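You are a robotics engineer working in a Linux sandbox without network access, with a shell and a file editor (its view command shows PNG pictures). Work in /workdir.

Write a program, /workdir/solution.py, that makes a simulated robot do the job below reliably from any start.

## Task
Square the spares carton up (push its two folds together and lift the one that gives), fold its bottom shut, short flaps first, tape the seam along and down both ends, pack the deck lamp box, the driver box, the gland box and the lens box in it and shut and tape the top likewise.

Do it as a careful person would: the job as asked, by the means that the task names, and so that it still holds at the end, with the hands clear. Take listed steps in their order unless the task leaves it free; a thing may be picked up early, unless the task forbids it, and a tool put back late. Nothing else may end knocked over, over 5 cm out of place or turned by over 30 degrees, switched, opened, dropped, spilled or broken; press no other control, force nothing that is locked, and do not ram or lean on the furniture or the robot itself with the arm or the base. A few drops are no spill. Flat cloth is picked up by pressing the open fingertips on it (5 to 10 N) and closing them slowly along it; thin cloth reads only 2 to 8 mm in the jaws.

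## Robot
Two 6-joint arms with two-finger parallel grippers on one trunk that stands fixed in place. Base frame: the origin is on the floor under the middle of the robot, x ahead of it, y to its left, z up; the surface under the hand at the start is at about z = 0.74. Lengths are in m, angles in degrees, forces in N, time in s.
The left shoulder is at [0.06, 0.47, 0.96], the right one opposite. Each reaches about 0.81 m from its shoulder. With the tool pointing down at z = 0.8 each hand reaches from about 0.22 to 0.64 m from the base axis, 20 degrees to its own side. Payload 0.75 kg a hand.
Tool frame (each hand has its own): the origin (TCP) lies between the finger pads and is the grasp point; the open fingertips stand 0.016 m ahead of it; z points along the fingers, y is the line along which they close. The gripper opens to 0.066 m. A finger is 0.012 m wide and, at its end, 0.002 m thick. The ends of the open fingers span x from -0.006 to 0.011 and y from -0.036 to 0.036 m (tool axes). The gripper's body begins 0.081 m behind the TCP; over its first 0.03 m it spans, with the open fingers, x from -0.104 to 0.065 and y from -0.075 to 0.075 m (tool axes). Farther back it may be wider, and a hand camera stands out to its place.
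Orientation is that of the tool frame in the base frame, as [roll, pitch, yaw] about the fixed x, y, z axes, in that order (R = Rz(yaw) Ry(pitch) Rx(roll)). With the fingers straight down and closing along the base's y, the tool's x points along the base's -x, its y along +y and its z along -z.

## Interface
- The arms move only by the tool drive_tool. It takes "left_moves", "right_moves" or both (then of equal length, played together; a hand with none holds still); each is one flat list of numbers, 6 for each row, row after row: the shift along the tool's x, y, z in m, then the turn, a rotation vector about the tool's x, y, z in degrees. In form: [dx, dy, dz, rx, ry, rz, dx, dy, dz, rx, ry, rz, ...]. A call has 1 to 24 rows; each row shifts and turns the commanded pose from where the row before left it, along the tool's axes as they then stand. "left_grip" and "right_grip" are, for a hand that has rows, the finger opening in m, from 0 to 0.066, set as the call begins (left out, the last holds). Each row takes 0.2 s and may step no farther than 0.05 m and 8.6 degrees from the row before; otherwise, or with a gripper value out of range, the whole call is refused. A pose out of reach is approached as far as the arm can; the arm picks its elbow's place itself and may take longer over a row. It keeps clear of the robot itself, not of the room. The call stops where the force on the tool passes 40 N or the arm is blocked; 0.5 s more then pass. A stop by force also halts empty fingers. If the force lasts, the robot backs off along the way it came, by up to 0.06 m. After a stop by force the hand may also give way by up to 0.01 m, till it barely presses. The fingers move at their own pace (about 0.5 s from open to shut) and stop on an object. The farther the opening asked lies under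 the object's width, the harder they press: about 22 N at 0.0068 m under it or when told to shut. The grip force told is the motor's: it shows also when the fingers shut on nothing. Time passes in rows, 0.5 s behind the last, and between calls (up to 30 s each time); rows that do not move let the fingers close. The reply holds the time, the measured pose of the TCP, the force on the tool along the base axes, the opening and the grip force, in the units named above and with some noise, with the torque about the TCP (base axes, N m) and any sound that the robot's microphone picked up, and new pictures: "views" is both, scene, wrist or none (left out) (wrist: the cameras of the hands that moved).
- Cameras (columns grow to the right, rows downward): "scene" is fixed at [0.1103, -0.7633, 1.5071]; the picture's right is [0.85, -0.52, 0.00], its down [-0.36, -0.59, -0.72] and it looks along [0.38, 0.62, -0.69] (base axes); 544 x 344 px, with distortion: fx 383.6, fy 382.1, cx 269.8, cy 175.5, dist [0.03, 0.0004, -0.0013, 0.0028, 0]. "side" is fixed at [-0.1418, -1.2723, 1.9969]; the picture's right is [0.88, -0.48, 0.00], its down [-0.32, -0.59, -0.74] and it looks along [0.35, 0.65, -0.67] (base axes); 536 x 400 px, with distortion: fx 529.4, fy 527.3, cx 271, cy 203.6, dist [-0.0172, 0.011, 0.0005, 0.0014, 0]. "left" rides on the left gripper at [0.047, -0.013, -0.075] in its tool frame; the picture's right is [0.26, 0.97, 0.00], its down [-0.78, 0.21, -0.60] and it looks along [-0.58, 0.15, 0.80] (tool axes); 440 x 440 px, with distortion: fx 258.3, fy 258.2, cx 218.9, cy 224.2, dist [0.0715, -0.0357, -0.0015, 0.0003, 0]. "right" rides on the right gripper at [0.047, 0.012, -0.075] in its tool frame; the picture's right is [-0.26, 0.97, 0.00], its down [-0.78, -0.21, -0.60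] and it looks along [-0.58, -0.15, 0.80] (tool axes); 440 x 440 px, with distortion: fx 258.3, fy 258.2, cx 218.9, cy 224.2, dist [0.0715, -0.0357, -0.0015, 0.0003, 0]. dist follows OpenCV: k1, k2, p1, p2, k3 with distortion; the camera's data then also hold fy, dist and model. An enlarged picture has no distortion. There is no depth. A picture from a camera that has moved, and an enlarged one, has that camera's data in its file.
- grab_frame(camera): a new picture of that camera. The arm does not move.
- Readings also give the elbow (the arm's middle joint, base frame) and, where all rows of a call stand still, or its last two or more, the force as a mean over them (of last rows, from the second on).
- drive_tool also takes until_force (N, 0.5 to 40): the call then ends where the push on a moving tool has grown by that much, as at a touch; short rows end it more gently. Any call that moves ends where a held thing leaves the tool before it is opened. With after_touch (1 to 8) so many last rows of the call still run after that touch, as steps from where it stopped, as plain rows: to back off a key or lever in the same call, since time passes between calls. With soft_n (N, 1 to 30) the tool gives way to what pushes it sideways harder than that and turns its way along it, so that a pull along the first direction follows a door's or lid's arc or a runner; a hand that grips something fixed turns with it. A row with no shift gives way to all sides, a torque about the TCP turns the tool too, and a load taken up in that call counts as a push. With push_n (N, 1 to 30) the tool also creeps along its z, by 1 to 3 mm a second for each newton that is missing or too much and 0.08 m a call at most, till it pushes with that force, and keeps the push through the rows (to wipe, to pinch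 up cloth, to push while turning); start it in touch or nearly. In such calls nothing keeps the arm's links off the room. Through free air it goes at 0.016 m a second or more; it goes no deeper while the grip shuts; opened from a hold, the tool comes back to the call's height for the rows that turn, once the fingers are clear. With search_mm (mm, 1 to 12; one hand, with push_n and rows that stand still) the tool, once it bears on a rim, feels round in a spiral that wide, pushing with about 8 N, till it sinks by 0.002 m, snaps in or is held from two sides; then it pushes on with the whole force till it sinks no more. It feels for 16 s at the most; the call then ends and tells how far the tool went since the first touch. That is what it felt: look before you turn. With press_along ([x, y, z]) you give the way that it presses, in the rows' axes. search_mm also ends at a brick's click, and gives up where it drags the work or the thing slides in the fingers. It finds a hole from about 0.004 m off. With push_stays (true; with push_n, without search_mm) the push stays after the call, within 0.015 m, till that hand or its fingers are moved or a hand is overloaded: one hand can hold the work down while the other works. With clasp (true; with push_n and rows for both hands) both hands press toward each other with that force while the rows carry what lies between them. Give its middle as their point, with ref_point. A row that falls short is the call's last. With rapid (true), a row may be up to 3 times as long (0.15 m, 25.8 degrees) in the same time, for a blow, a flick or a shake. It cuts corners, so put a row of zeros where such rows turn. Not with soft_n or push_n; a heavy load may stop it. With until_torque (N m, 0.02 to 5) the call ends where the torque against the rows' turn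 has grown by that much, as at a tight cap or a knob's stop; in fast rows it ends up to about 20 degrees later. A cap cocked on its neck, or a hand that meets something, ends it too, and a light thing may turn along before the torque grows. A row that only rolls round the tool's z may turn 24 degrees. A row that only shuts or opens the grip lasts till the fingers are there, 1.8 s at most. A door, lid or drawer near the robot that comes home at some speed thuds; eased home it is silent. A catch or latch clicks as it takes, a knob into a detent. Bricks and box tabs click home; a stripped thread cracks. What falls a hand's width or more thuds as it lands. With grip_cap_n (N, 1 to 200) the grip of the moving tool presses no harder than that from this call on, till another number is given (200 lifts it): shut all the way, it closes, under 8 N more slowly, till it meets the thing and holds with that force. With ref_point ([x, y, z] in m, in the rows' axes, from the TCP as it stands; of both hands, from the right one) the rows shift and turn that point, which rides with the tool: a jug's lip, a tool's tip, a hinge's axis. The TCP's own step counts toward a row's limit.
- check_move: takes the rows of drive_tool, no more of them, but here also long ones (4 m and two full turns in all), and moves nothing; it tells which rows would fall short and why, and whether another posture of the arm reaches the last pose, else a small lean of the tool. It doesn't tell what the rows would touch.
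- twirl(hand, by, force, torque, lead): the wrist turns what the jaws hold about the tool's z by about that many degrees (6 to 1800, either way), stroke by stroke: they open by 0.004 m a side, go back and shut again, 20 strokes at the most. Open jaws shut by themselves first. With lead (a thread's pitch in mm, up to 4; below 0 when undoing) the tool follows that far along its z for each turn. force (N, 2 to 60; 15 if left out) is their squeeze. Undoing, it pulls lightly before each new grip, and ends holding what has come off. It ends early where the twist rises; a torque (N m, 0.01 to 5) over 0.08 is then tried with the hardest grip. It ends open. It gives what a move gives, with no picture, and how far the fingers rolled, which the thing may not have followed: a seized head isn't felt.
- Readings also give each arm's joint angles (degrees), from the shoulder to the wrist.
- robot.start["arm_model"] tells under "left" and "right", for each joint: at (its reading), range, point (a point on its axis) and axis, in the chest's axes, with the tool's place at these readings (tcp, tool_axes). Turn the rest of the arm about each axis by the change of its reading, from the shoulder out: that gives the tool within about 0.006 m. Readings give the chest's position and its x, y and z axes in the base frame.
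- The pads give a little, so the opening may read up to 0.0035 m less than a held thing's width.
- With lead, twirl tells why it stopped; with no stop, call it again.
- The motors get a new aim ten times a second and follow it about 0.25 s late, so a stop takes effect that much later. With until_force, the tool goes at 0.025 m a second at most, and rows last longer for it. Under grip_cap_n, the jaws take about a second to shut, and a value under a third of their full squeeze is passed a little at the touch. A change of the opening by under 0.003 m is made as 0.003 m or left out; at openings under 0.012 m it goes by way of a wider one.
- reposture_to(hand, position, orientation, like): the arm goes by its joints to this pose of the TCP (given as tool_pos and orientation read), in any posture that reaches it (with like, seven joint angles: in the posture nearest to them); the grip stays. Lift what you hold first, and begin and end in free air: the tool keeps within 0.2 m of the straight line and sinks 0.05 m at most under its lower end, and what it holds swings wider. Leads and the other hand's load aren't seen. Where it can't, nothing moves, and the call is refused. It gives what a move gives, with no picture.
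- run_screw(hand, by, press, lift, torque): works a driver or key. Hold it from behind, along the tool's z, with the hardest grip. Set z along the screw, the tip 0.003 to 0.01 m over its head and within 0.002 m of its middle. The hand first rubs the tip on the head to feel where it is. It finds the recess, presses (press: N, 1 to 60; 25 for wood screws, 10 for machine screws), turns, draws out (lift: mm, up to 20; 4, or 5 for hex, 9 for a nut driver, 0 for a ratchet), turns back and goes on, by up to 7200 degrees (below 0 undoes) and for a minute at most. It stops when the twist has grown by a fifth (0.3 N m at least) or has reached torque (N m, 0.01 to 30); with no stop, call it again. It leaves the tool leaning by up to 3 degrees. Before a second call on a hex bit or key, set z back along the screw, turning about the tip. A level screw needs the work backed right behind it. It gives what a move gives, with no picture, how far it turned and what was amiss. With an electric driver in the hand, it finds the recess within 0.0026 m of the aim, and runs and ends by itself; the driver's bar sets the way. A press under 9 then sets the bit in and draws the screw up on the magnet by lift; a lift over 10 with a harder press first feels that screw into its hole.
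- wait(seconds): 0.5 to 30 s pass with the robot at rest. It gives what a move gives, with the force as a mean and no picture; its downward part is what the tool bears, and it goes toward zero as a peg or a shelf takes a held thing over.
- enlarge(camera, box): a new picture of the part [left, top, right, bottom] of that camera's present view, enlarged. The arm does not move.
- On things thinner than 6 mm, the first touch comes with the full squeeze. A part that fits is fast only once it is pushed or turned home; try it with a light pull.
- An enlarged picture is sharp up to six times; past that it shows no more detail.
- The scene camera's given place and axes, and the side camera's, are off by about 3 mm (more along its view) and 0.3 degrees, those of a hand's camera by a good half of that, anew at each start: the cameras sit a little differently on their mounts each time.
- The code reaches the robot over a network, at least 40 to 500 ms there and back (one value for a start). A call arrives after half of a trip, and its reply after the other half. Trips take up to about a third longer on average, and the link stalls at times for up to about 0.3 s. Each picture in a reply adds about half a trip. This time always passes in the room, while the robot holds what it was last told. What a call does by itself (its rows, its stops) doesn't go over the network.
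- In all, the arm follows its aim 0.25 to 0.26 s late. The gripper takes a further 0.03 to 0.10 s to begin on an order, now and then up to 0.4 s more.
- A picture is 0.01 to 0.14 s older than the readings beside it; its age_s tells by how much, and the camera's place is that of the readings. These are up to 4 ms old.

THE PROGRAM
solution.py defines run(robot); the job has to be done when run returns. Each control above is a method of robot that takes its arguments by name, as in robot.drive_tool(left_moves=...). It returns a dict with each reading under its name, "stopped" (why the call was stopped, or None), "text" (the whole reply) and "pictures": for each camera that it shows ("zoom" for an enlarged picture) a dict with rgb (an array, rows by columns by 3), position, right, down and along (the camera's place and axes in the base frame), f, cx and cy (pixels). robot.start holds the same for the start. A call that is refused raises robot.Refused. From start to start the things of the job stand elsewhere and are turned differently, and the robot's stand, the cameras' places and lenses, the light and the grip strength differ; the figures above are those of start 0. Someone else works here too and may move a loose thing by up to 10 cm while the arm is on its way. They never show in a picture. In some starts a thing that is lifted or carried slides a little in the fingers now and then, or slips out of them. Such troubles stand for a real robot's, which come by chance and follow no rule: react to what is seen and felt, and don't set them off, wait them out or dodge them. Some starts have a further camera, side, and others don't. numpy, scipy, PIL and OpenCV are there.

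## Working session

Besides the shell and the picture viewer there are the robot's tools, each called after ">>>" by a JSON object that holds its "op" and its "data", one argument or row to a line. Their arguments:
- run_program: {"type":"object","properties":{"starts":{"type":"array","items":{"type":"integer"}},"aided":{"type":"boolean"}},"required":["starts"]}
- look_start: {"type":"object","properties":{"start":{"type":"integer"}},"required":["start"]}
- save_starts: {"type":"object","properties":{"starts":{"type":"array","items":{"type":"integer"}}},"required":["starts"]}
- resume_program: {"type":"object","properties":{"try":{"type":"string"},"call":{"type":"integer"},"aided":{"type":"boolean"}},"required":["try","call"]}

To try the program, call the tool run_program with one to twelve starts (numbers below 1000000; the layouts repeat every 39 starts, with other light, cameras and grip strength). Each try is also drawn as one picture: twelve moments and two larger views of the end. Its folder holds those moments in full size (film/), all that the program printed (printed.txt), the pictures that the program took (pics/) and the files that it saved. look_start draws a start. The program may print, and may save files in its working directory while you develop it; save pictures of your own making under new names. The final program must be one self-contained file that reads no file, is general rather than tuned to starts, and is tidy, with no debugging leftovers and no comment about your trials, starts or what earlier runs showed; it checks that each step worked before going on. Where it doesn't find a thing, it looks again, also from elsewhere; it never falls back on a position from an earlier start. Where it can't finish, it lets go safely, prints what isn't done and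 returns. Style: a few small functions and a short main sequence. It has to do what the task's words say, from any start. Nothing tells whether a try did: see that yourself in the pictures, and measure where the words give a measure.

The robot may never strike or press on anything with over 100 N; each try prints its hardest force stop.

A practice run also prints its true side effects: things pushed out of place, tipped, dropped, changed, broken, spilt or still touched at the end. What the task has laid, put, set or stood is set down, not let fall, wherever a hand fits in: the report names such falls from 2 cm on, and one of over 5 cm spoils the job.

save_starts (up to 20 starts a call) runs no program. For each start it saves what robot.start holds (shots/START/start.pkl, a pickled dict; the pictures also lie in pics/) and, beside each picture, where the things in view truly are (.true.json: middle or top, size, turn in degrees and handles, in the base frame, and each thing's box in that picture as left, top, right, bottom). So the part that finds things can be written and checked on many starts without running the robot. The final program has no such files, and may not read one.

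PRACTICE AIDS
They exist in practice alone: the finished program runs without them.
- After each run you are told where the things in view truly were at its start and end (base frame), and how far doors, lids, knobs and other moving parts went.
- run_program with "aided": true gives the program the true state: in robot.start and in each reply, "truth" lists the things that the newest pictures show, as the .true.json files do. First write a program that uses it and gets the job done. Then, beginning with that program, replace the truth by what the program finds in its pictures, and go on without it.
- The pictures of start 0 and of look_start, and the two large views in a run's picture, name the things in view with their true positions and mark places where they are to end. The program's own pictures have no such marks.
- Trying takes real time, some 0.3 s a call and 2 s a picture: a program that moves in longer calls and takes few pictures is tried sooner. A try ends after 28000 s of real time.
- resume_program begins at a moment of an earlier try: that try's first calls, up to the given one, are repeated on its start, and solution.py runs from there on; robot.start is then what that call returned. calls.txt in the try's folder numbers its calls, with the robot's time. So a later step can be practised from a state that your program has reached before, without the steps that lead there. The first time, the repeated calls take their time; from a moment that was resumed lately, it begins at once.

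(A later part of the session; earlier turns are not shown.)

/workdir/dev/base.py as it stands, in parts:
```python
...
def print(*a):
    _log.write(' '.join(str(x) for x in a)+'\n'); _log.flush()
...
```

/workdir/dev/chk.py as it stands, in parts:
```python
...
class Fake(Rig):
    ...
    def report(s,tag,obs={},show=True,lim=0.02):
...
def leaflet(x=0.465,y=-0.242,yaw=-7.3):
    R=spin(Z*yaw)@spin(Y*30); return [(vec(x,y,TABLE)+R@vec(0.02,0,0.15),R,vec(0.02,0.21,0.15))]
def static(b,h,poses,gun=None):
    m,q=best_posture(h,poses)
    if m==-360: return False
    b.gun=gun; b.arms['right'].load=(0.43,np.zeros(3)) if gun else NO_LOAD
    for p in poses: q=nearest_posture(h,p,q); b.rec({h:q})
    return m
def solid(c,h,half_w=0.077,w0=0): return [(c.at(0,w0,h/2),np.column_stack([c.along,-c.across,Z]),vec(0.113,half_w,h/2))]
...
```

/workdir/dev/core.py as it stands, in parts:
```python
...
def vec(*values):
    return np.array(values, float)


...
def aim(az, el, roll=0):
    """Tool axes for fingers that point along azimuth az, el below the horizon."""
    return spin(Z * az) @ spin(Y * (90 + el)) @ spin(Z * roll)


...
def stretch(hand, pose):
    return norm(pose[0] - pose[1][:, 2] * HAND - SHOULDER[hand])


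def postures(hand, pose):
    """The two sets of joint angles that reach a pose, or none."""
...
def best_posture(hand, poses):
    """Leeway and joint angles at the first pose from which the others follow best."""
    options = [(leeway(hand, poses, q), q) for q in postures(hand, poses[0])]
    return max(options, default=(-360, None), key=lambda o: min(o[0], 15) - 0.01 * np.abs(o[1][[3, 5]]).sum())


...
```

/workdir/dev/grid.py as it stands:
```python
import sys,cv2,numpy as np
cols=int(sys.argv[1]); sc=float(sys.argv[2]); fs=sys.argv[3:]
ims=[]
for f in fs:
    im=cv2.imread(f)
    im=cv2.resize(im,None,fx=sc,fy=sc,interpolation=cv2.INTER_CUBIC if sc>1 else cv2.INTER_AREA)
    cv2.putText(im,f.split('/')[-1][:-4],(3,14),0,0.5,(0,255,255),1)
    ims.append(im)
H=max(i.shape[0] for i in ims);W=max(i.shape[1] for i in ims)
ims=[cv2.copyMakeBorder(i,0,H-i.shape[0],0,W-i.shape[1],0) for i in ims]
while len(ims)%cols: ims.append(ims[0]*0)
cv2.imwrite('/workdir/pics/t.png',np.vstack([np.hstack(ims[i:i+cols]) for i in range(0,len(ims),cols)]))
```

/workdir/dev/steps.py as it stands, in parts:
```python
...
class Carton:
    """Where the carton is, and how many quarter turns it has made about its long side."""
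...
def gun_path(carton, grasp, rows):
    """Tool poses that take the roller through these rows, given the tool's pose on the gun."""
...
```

View /workdir/start0/pics/000_scene.png

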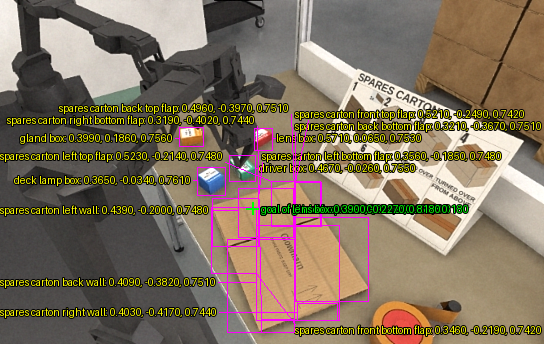

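```bash
cd /workdir; ls pics; ls runs/00[0-4]*/ runs/00[0-2]*/pics | head -70; cat dev/lab.py dev/lay.py dev/vis.py
```

```text
grid0.png
t.png
runs/003_start7/:
calls.txt
cart.png
film
film.png
gun.png
leaf1.png
leaf2.png
leaf3.png
leaf4.png
leaf5.png
pics
printed.txt
solution.py

runs/004_start7/:
calls.txt
film
film.png
pics
printed.txt
solution.py
import sys,pickle,json,glob
exec(open('/workdir/dev/core.py').read()); exec(open('/workdir/dev/sight.py').read()); exec(open('/workdir/dev/survey.py').read()); sys.path.insert(0,'/workdir/dev'); from lay import things
np.set_printoptions(precision=3,suppress=True,linewidth=170)
def draw(view,panels,col=(0,255,0),im=None):
    if im is None: im=np.clip(view.rgb[:,:,::-1],0,255).astype(np.uint8).copy()
    u,v=view.pixels(edge_points(panels,40)[0])
    for a,b in zip(u,v):
        if 0<=a<im.shape[1]-1 and 0<=b<im.shape[0]-1: im[int(round(b)),int(round(a))]=col
    return im
def sheet(ims,cols,sc=1,f='/workdir/pics/t.png'):
    ims=[cv2.resize(i,None,fx=sc,fy=sc,interpolation=cv2.INTER_AREA) for i in ims]
    H=max(i.shape[0] for i in ims);W=max(i.shape[1] for i in ims)
    ims=[cv2.copyMakeBorder(i,0,H-i.shape[0],0,W-i.shape[1],0) for i in ims]
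    while len(ims)%cols: ims.append(ims[0]*0)
    cv2.imwrite(f,np.vstack([np.hstack(ims[i:i+cols]) for i in range(0,len(ims),cols)]))
import json,glob,numpy as np,cv2,pickle
def things(i):
    T={}
    for f in glob.glob(f'/workdir/shots/{i}/pics/*.true.json'):
        for t in json.load(open(f))['things']: T[t['name']]=t
    return T
if __name__=='__main__':
    names=set()
    ims=[]
    for i in range(39):
        T=things(i); names|=set(T)
        S=230; im=np.full((int(.95*S),int(1.35*S*0.66/0.66)-60,3),255,np.uint8)
        def px(x,y): return (int((0.38-y)*200),int((1.0-x)*200))
        im=np.full((200,240,3),255,np.uint8)
        def rect(c,sx,sy,yaw,col):
            a=np.radians(yaw); e=np.array([np.cos(a),np.sin(a)]); f=np.array([-e[1],e[0]])
            P=[np.array(c[:2])+e*sx/2*s+f*sy/2*t for s,t in((1,1),(1,-1),(-1,-1),(-1,1))]
            cv2.polylines(im,[np.array([px(*p) for p in P])],True,col,1)
        for n,t in T.items():
            if n=='spares carton':
                a=np.radians(t['yaw']); c=np.array(t['centre'][:2])+0.075*np.array([np.cos(a),np.sin(a)])
                rect(c,0.37,0.25,t['yaw'],(0,100,200)); rect(t['centre'],0.22,0.25,t['yaw'],(0,100,200))
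            elif 'size' in t and 'centre' in t: rect(t['centre'],t['size'][0],t['size'][1],t['yaw'],(0,0,255) if 'gun' in n else (200,0,0) if 'box' in n else (0,150,0))
        for y in(.47,-.47): cv2.circle(im,px(0.06,y),4,(0,0,0),-1)
        cv2.circle(im,px(0.4,0),1,(0,0,0),-1)
        cv2.putText(im,str(i),(2,12),0,0.45,(0,0,0),1); cv2.rectangle(im,(0,0),(239,199),(128,128,128))
        ims.append(im)
    ims+= [ims[0]*0]*3
    cv2.imwrite('/workdir/pics/t.png',np.vstack([np.hstack(ims[i:i+7]) for i in range(0,42,7)]))
    print(names)
import numpy as np, cv2, json
from scipy.spatial.transform import Rotation as Ro
def load(f):
    c=json.load(open(f+'.json')); c={k:(np.array(v) if isinstance(v,list) else v) for k,v in c.items()}
    c['rgb']=cv2.imread(f+'.png')[:,:,::-1].copy(); return c
def project(c,P):
    d=np.asarray(P,float)-c['position']; z=d@c['along']; x=d@c['right']/z; y=d@c['down']/z
    if 'dist' in c:
        k1,k2,p1,p2,k3=c['dist']; r2=x*x+y*y; g=1+k1*r2+k2*r2*r2+k3*r2**3
        x,y=x*g+2*p1*x*y+p2*(r2+2*x*x), y*g+p1*(r2+2*y*y)+2*p2*x*y
    return np.stack([c['cx']+c['f']*x,c['cy']+c.get('fy',c['f'])*y],-1)
def plan(c,o,ex,ey,xr,yr,res=0.0005,grid=0.02):
    X,Y=np.meshgrid(np.arange(xr[0],xr[1],res),np.arange(yr[1],yr[0],-res))
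    P=np.array(o)+X[...,None]*np.array(ex)+Y[...,None]*np.array(ey)
    uv=project(c,P).astype(np.float32)
    im=cv2.remap(c['rgb'],uv[...,0],uv[...,1],cv2.INTER_CUBIC)[:,:,::-1].copy()
    if grid:
        for x in np.arange(np.ceil(xr[0]/grid)*grid,xr[1],grid):
            for y in np.arange(np.ceil(yr[0]/grid)*grid,yr[1],grid):
                p=(int(round((x-xr[0])/res)),int(round((yr[1]-y)/res)))
                cv2.circle(im,p,3 if abs(x)<1e-6 or abs(y)<1e-6 else 1,(0,255,0),-1)
    return imls: cannot access 'runs/00[0-2]*/pics': No such file or directory
```

```bash
cd /workdir; python3 dev/grid.py 2 1.1 runs/003_start7/leaf1.png runs/003_start7/leaf2.png runs/003_start7/leaf3.png runs/003_start7/leaf4.png runs/003_start7/leaf5.png runs/070_start24/a.png
```

```text
(no output)
```

View /workdir/pics/t.png

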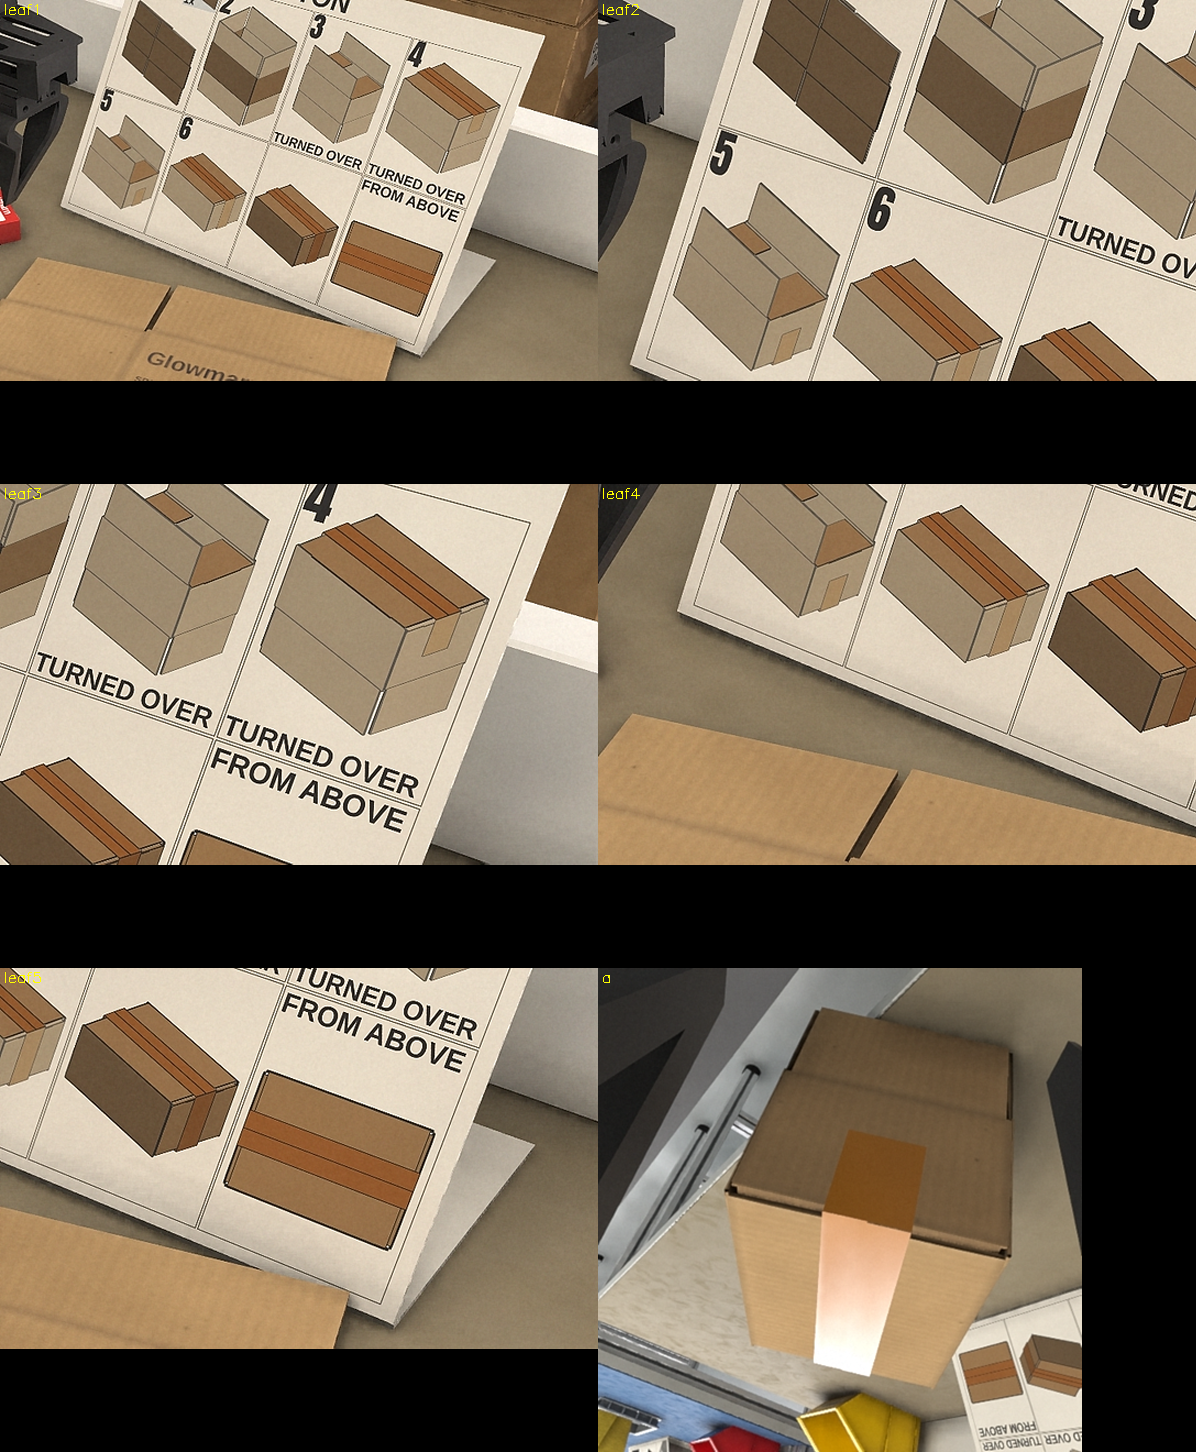

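```bash
cd /workdir; cat > /tmp/c6.py <<'E'
exec(open('/workdir/dev/chk.py').read())
from multiprocessing import Pool
def rows(st):
    l=-72 if st==1 else -62
    return (((-0.19,0.02,-10,0),(-0.15,-0.046,l,0),(-0.114,-0.046,l,0),(-0.114,-0.025,-72,0),(-0.114,0,-72,0),(-0.112,0.018,-65,0),(-0.11,0.016,0,0),(-0.1,0.012,0,0),(-0.098,-0.002,0,0),(-0.05,-0.002,0,0)),
    ((-0.05,-0.002,0,0),(0.106,-0.002,0,0),(0.106,0.009,10,0),(0.11,0.009,65,0),(0.13,0.004,80,5),(0.135,-0.012,80,12),(0.085,-0.012,80,12),(0.14,-0.02,65,10),(0.2,0.01,45,0)))
def ev(P):
    out={}
    for st in (1,3):
        for el in (90,102):
            b=Fake(); B=Carton(st,*P); g=(vec(-0.047,-0.018,-0.009),aim(0,el,180))
            F,S=rows(st); path=gun_path(B,g,F+S)
            m=static(b,'right',path,g)
            if m is False: return P,None
            r=b.report('',dict(leaf=leaflet(),c=solid(B,B.rim)),show=False)
            r['lee']=(m/1000,0)
            for k,v in r.items():
                if (k[0] in 'Rg' or k in('lee','r reach')) and k!='gun-c' and k not in('gun-table',): out[k+str(st)]=min(out.get(k+str(st),1),v[0])
            out['gt%d'%st]=r['gun-table'][0]
    return P,out
if __name__=='__main__':
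    Ps=list(itertools.product((0.315,0.335),(-0.13,-0.1,-0.07),(106,112,118,124)))
    for P,o in Pool(4).map(ev,Ps):
        print(P,o and ' '.join('%s %.0f'%(k,v*1e3) for k,v in o.items() if v<0.012))
E
nproc; time python3 /tmp/c6.py
```

```text
2
(0.315, -0.13, 106) None
(0.315, -0.13, 112) lee1 7 Rtip-platform3 11 Rhand-platform3 -1 gun-leaf3 -1 lee3 -4 gt3 4
(0.315, -0.13, 118) Rtip-leaf1 8 gun-leaf1 4 Rtip-platform3 5 Rtip-leaf3 -10 Rhand-platform3 -1 gun-leaf3 -19 lee3 3 gt3 4
(0.315, -0.13, 124) Rtip-leaf1 -16 Rhand-leaf1 1 gun-leaf1 -17 Rtip-platform3 5 Rtip-leaf3 -20 Rhand-platform3 -1 Rhand-leaf3 -14 gun-platform3 11 gun-leaf3 -20 lee3 9 gt3 4
(0.315, -0.1, 106) None
(0.315, -0.1, 112) None
(0.315, -0.1, 118) Rtip-leaf1 12 gun-leaf1 7 Rtip-platform3 5 Rtip-leaf3 -6 Rhand-platform3 -1 Rhand-leaf3 12 gun-leaf3 -20 lee3 4 gt3 4
(0.315, -0.1, 124) Rtip-leaf1 -13 Rhand-leaf1 0 gun-leaf1 -17 Rtip-platform3 5 Rtip-leaf3 -20 Rhand-platform3 -1 Rhand-leaf3 -17 gun-platform3 11 gun-leaf3 -20 lee3 10 gt3 4
(0.315, -0.07, 106) None
(0.315, -0.07, 112) None
(0.315, -0.07, 118) None
(0.315, -0.07, 124) Rtip-leaf1 -9 Rhand-leaf1 4 gun-leaf1 -20 Rtip-platform3 5 Rtip-leaf3 -20 Rhand-platform3 -1 Rhand-leaf3 -13 gun-platform3 11 gun-leaf3 -20 lee3 9 gt3 4
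(0.335, -0.13, 106) None
(0.335, -0.13, 112) gun-leaf1 9 lee1 11 Rtip-leaf3 -1 Rhand-platform3 -1 gun-leaf3 -18 lee3 0 gt3 4
(0.335, -0.13, 118) Rtip-leaf1 -9 gun-leaf1 -13 Rtip-platform3 8 Rtip-leaf3 -20 Rhand-platform3 -1 Rhand-leaf3 -2 gun-leaf3 -20 lee3 7 gt3 4
(0.335, -0.13, 124) Rtip-leaf1 -20 Rhand-leaf1 -12 gun-leaf1 -20 Rtip-platform3 5 Rtip-leaf3 -20 Rhand-platform3 -1 Rhand-leaf3 -20 gun-leaf3 -20 gt3 4
(0.335, -0.1, 106) None
(0.335, -0.1, 112) None
(0.335, -0.1, 118) Rtip-leaf1 -6 Rhand-leaf1 12 gun-leaf1 -10 Rtip-platform3 8 Rtip-leaf3 -20 Rhand-platform3 -1 Rhand-leaf3 -5 gun-leaf3 -19 lee3 8 gt3 4
(0.335, -0.1, 124) Rtip-leaf1 -20 Rhand-leaf1 -17 gun-leaf1 -20 Rtip-platform3 5 Rtip-leaf3 -20 Rhand-platform3 -1 Rhand-leaf3 -19 gun-leaf3 -20 gt3 4
(0.335, -0.07, 106) None
(0.335, -0.07, 112) None
(0.335, -0.07, 118) None
(0.335, -0.07, 124) Rtip-leaf1 -20 Rhand-leaf1 -14 gun-leaf1 -20 Rtip-platform3 5 Rtip-leaf3 -20 Rhand-platform3 -1 Rhand-leaf3 -20 gun-leaf3 -20 lee3 9 gt3 4
real	0m13.053s
user	0m22.348s
sys	0m0.237s
```

```bash
cd /workdir; cat > /tmp/c7.py <<'E'
exec(open('/tmp/c6.py').read().split("if __name__")[0])
B=Carton(3,0.315,-0.13,112)
for el in (90,102):
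  g=(vec(-0.047,-0.018,-0.009),aim(0,el,180)); F,S=rows(3); path=gun_path(B,g,F+S); m,q=best_posture('right',path); print(m)
  for r in F+S:
    p=gun_path(B,g,(r,r))[0]
    for pp in path:
        pass
    qs=postures('right',p); q=min(qs,key=lambda a:np.abs(a-q).sum())
    print(r,q.round(),'%.3f'%stretch('right',p),(p[0]*1e3).round())
E
python3 /tmp/c7.py
```

```text
5.87683729053829
(-0.19, 0.02, -10, 0) [ 11. -16. 154. -15. -48.  20.] 0.196 [ 419. -362. 1045.]
(-0.15, -0.046, -62, 0) [-11.  38. 147. -33. -94.  59.] 0.229 [ 448. -434.  859.]
(-0.114, -0.046, -62, 0) [ -2.  39. 150. -24. -98.  58.] 0.214 [ 434. -401.  859.]
(-0.114, -0.025, -72, 0) [ -4.  42. 148. -26. -99.  68.] 0.223 [ 437. -408.  848.]
(-0.114, 0, -72, 0) [ -4.  35. 150. -26. -95.  70.] 0.211 [ 437. -408.  873.]
(-0.112, 0.018, -65, 0) [ -2.  23. 154. -24. -87.  66.] 0.195 [ 434. -401.  914.]
(-0.11, 0.016, 0, 0) [ 46. -15. 151.  32. -51. -22.] 0.210 [ 377. -258. 1050.]
(-0.1, 0.012, 0, 0) [ 49. -13. 150.  35. -53. -23.] 0.212 [ 373. -249. 1046.]
(-0.098, -0.002, 0, 0) [ 49. -10. 151.  34. -56. -20.] 0.208 [ 372. -247. 1031.]
(-0.05, -0.002, 0, 0) [ 61.  -5. 146.  46. -60. -27.] 0.232 [ 354. -203. 1031.]
(-0.05, -0.002, 0, 0) [ 61.  -5. 146.  46. -60. -27.] 0.232 [ 354. -203. 1031.]
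(0.106, -0.002, 0, 0) [ 81.  13. 121.  68. -69. -42.] 0.348 [ 296.  -58. 1031.]
(0.106, 0.009, 10, 0) [ 84.  15. 114.  72. -69. -58.] 0.380 [ 283.  -27. 1045.]
(0.11, 0.009, 65, 0) [  92.   47.   74.   79.  -73. -122.] 0.517 [223. 121. 963.]
(0.13, 0.004, 80, 5) [  93.   60.   56.   86.  -71. -144.] 0.560 [212. 163. 912.]
(0.135, -0.012, 80, 12) [  92.   61.   52.   94.  -67. -150.] 0.568 [218. 170. 894.]
(0.085, -0.012, 80, 12) [  91.   51.   72.   88.  -66. -138.] 0.522 [236. 124. 894.]
(0.14, -0.02, 65, 10) [  91.   54.   60.   91.  -67. -133.] 0.553 [229. 156. 930.]
(0.2, 0.01, 45, 0) [  94.   51.   56.   84.  -73. -117.] 0.560 [ 207.  161. 1011.]
-4.45346106014803
(-0.19, 0.02, -10, 0) [ 13.  -6. 156.  -7. -72.  14.] 0.185 [ 419. -362. 1045.]
(-0.15, -0.046, -62, 0) [  -1.   44.  147.  -13. -107.   60.] 0.227 [ 448. -434.  859.]
(-0.114, -0.046, -62, 0) [  10.   45.  149.   -2. -109.   62.] 0.218 [ 434. -401.  859.]
(-0.114, -0.025, -72, 0) [   8.   46.  148.   -3. -108.   72.] 0.221 [ 437. -408.  848.]
(-0.114, 0, -72, 0) [   8.   39.  151.   -3. -104.   72.] 0.208 [ 437. -408.  873.]
(-0.112, 0.018, -65, 0) [ 10.  28. 154.  -2. -98.  65.] 0.193 [ 434. -401.  914.]
(-0.11, 0.016, 0, 0) [ 46.  -4. 153.  24. -73. -13.] 0.200 [ 377. -258. 1050.]
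(-0.1, 0.012, 0, 0) [ 48.  -3. 152.  27. -75. -13.] 0.203 [ 373. -249. 1046.]
(-0.098, -0.002, 0, 0) [ 49.   1. 152.  27. -78. -12.] 0.201 [ 372. -247. 1031.]
(-0.05, -0.002, 0, 0) [ 60.   5. 147.  38. -80. -17.] 0.227 [ 354. -203. 1031.]
(-0.05, -0.002, 0, 0) [ 60.   5. 147.  38. -80. -17.] 0.227 [ 354. -203. 1031.]
(0.106, -0.002, 0, 0) [ 81.  19. 122.  58. -81. -33.] 0.344 [ 296.  -58. 1031.]
(0.106, 0.009, 10, 0) [ 83.  20. 116.  59. -78. -47.] 0.368 [ 283.  -27. 1045.]
(0.11, 0.009, 65, 0) [  90.   44.   85.   64.  -69. -110.] 0.483 [223. 121. 963.]
(0.13, 0.004, 80, 5) [  91.   53.   72.   73.  -62. -131.] 0.523 [212. 163. 912.]
(0.135, -0.012, 80, 12) [  91.   54.   69.   80.  -57. -135.] 0.531 [218. 170. 894.]
(0.085, -0.012, 80, 12) [  88.   46.   85.   73.  -57. -125.] 0.485 [236. 124. 894.]
(0.14, -0.02, 65, 10) [  90.   49.   74.   75.  -60. -118.] 0.518 [229. 156. 930.]
(0.2, 0.01, 45, 0) [  92.   48.   68.   69.  -69. -103.] 0.532 [ 207.  161. 1011.]
```

```bash
cd /workdir; cat > /tmp/c6.py <<'E'
exec(open('/workdir/dev/chk.py').read())
from multiprocessing import Pool
def rows(st,a1,l2,a2):
    l=-72 if st==1 else -62
    return (((-0.17,0.02,-10,0),(-0.145,-0.045,l,a1),(-0.114,-0.045,l,a1),(-0.114,-0.025,-70,a1),(-0.114,0,-70,a1),(-0.112,0.018,-65,0),(-0.11,0.016,0,0),(-0.1,0.012,0,0),(-0.098,-0.002,0,0),(-0.05,-0.002,0,0)),
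    ((-0.05,-0.002,0,0),(0.106,-0.002,0,0),(0.106,0.009,10,0),(0.11,0.009,65,0),(0.13,0.004,l2,a2/2),(0.135,-0.012,l2,a2),(0.085,-0.012,l2,a2),(0.14,-0.02,65,a2),(0.19,0.01,45,0)))
def ev(PP):
    out={}; P=PP[:3]
    for st in (1,3):
        for el in (90,102):
            b=Fake(); B=Carton(st,*P); g=(vec(-0.047,-0.018,-0.009),aim(0,el,180))
            F,S=rows(st,*PP[3:]); path=gun_path(B,g,F+S)
            m=static(b,'right',path,g)
            if m is False: return PP,None
            r=b.report('',dict(leaf=leaflet(),c=solid(B,B.rim)),show=False)
            r['lee']=(m/1000,0)
            for k,v in r.items():
                if (k[0] in 'Rg' or k in('lee','r reach')) and k!='gun-c' and k not in('gun-table',): out[k+str(st)]=min(out.get(k+str(st),1),v[0])
            out['gt%d'%st]=r['gun-table'][0]
    return PP,out
if __name__=='__main__':
    Ps=list(itertools.product((0.305,0.32,0.335),(-0.16,-0.14,-0.12),(106,109,112,115),(6,),(78,),(15,)))
    for P,o in Pool(2).map(ev,Ps):
        if o: print(P,o and ' '.join('%s %.0f'%(k,v*1e3) for k,v in o.items() if v<0.015))
E
time python3 /tmp/c6.py
```

```text
(0.305, -0.16, 112, 6, 78, 15) Rtip-platform3 13 Rhand-platform3 8 gun-leaf3 9 lee3 3 gt3 2
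(0.305, -0.16, 115, 6, 78, 15) Rtip-platform3 11 Rtip-leaf3 9 Rhand-platform3 8 gun-leaf3 -2 lee3 7 gt3 2
(0.305, -0.14, 109, 6, 78, 15) lee1 13 Rhand-platform3 -2 lee3 -0 gt3 2
(0.305, -0.14, 112, 6, 78, 15) Rtip-platform3 13 Rhand-platform3 8 gun-leaf3 11 lee3 4 gt3 2
(0.305, -0.14, 115, 6, 78, 15) Rtip-platform3 11 Rtip-leaf3 10 Rhand-platform3 8 gun-leaf3 0 lee3 7 gt3 2
(0.305, -0.12, 109, 6, 78, 15) r reach1 3 lee1 7 r reach3 6 Rhand-platform3 -2 lee3 1 gt3 2
(0.305, -0.12, 112, 6, 78, 15) lee1 12 Rtip-platform3 13 Rhand-platform3 8 gun-leaf3 13 lee3 4 gt3 2
(0.305, -0.12, 115, 6, 78, 15) Rtip-platform3 11 Rtip-leaf3 12 Rhand-platform3 8 gun-leaf3 2 lee3 8 gt3 2
(0.32, -0.16, 109, 6, 78, 15) Rhand-platform3 8 gun-leaf3 8 lee3 3 gt3 2
(0.32, -0.16, 112, 6, 78, 15) Rtip-leaf3 11 Rhand-platform3 8 gun-leaf3 -4 lee3 7 gt3 2
(0.32, -0.16, 115, 6, 78, 15) gun-leaf1 14 Rtip-platform3 14 Rtip-leaf3 -3 Rhand-platform3 8 gun-leaf3 -15 lee3 10 gt3 2
(0.32, -0.14, 106, 6, 78, 15) r reach1 9 lee1 10 r reach3 13 Rhand-platform3 -2 lee3 -0 gt3 2
(0.32, -0.14, 109, 6, 78, 15) lee1 14 Rhand-platform3 8 gun-leaf3 10 lee3 3 gt3 2
(0.32, -0.14, 112, 6, 78, 15) Rtip-leaf3 10 Rhand-platform3 8 gun-leaf3 -2 lee3 7 gt3 2
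(0.32, -0.14, 115, 6, 78, 15) Rtip-platform3 14 Rtip-leaf3 -3 Rhand-platform3 8 gun-leaf3 -13 lee3 10 gt3 2
(0.32, -0.12, 109, 6, 78, 15) r reach1 3 lee1 7 r reach3 6 Rhand-platform3 8 gun-leaf3 12 lee3 3 gt3 2
(0.32, -0.12, 112, 6, 78, 15) lee1 12 Rtip-leaf3 12 Rhand-platform3 8 gun-leaf3 1 lee3 8 gt3 2
(0.32, -0.12, 115, 6, 78, 15) Rtip-platform3 14 Rtip-leaf3 -1 Rhand-platform3 8 gun-leaf3 -11 lee3 11 gt3 2
(0.335, -0.16, 106, 6, 78, 15) Rhand-platform3 11 gun-leaf3 7 lee3 3 gt3 2
(0.335, -0.16, 109, 6, 78, 15) Rhand-platform3 8 gun-leaf3 -5 lee3 6 gt3 2
(0.335, -0.16, 112, 6, 78, 15) gun-leaf1 12 Rtip-leaf3 2 Rhand-platform3 8 gun-leaf3 -17 lee3 10 gt3 2
(0.335, -0.16, 115, 6, 78, 15) Rtip-leaf1 5 gun-leaf1 1 Rtip-leaf3 -9 Rhand-platform3 8 Rhand-leaf3 15 gun-leaf3 -18 lee3 13 gt3 2
(0.335, -0.14, 106, 6, 78, 15) r reach1 9 lee1 9 r reach3 12 Rhand-platform3 11 gun-leaf3 9 lee3 3 gt3 2
(0.335, -0.14, 109, 6, 78, 15) lee1 14 Rtip-leaf3 11 Rhand-platform3 8 gun-leaf3 -3 lee3 7 gt3 2
(0.335, -0.14, 112, 6, 78, 15) gun-leaf1 14 Rtip-leaf3 -3 Rhand-platform3 8 gun-leaf3 -14 lee3 10 gt3 2
(0.335, -0.14, 115, 6, 78, 15) Rtip-leaf1 5 gun-leaf1 3 Rtip-leaf3 -15 Rhand-platform3 8 Rhand-leaf3 15 gun-leaf3 -18 lee3 13 gt3 2
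(0.335, -0.12, 109, 6, 78, 15) r reach1 3 lee1 6 r reach3 6 Rtip-leaf3 13 Rhand-platform3 8 gun-leaf3 -1 lee3 2 gt3 2
(0.335, -0.12, 112, 6, 78, 15) lee1 12 Rtip-leaf3 -1 Rhand-platform3 8 gun-leaf3 -12 lee3 8 gt3 2
(0.335, -0.12, 115, 6, 78, 15) Rtip-leaf1 7 gun-leaf1 5 Rtip-leaf3 -14 Rhand-platform3 8 Rhand-leaf3 15 gun-leaf3 -19 lee3 12 gt3 2
real	0m30.682s
user	0m58.582s
sys	0m0.122s
```

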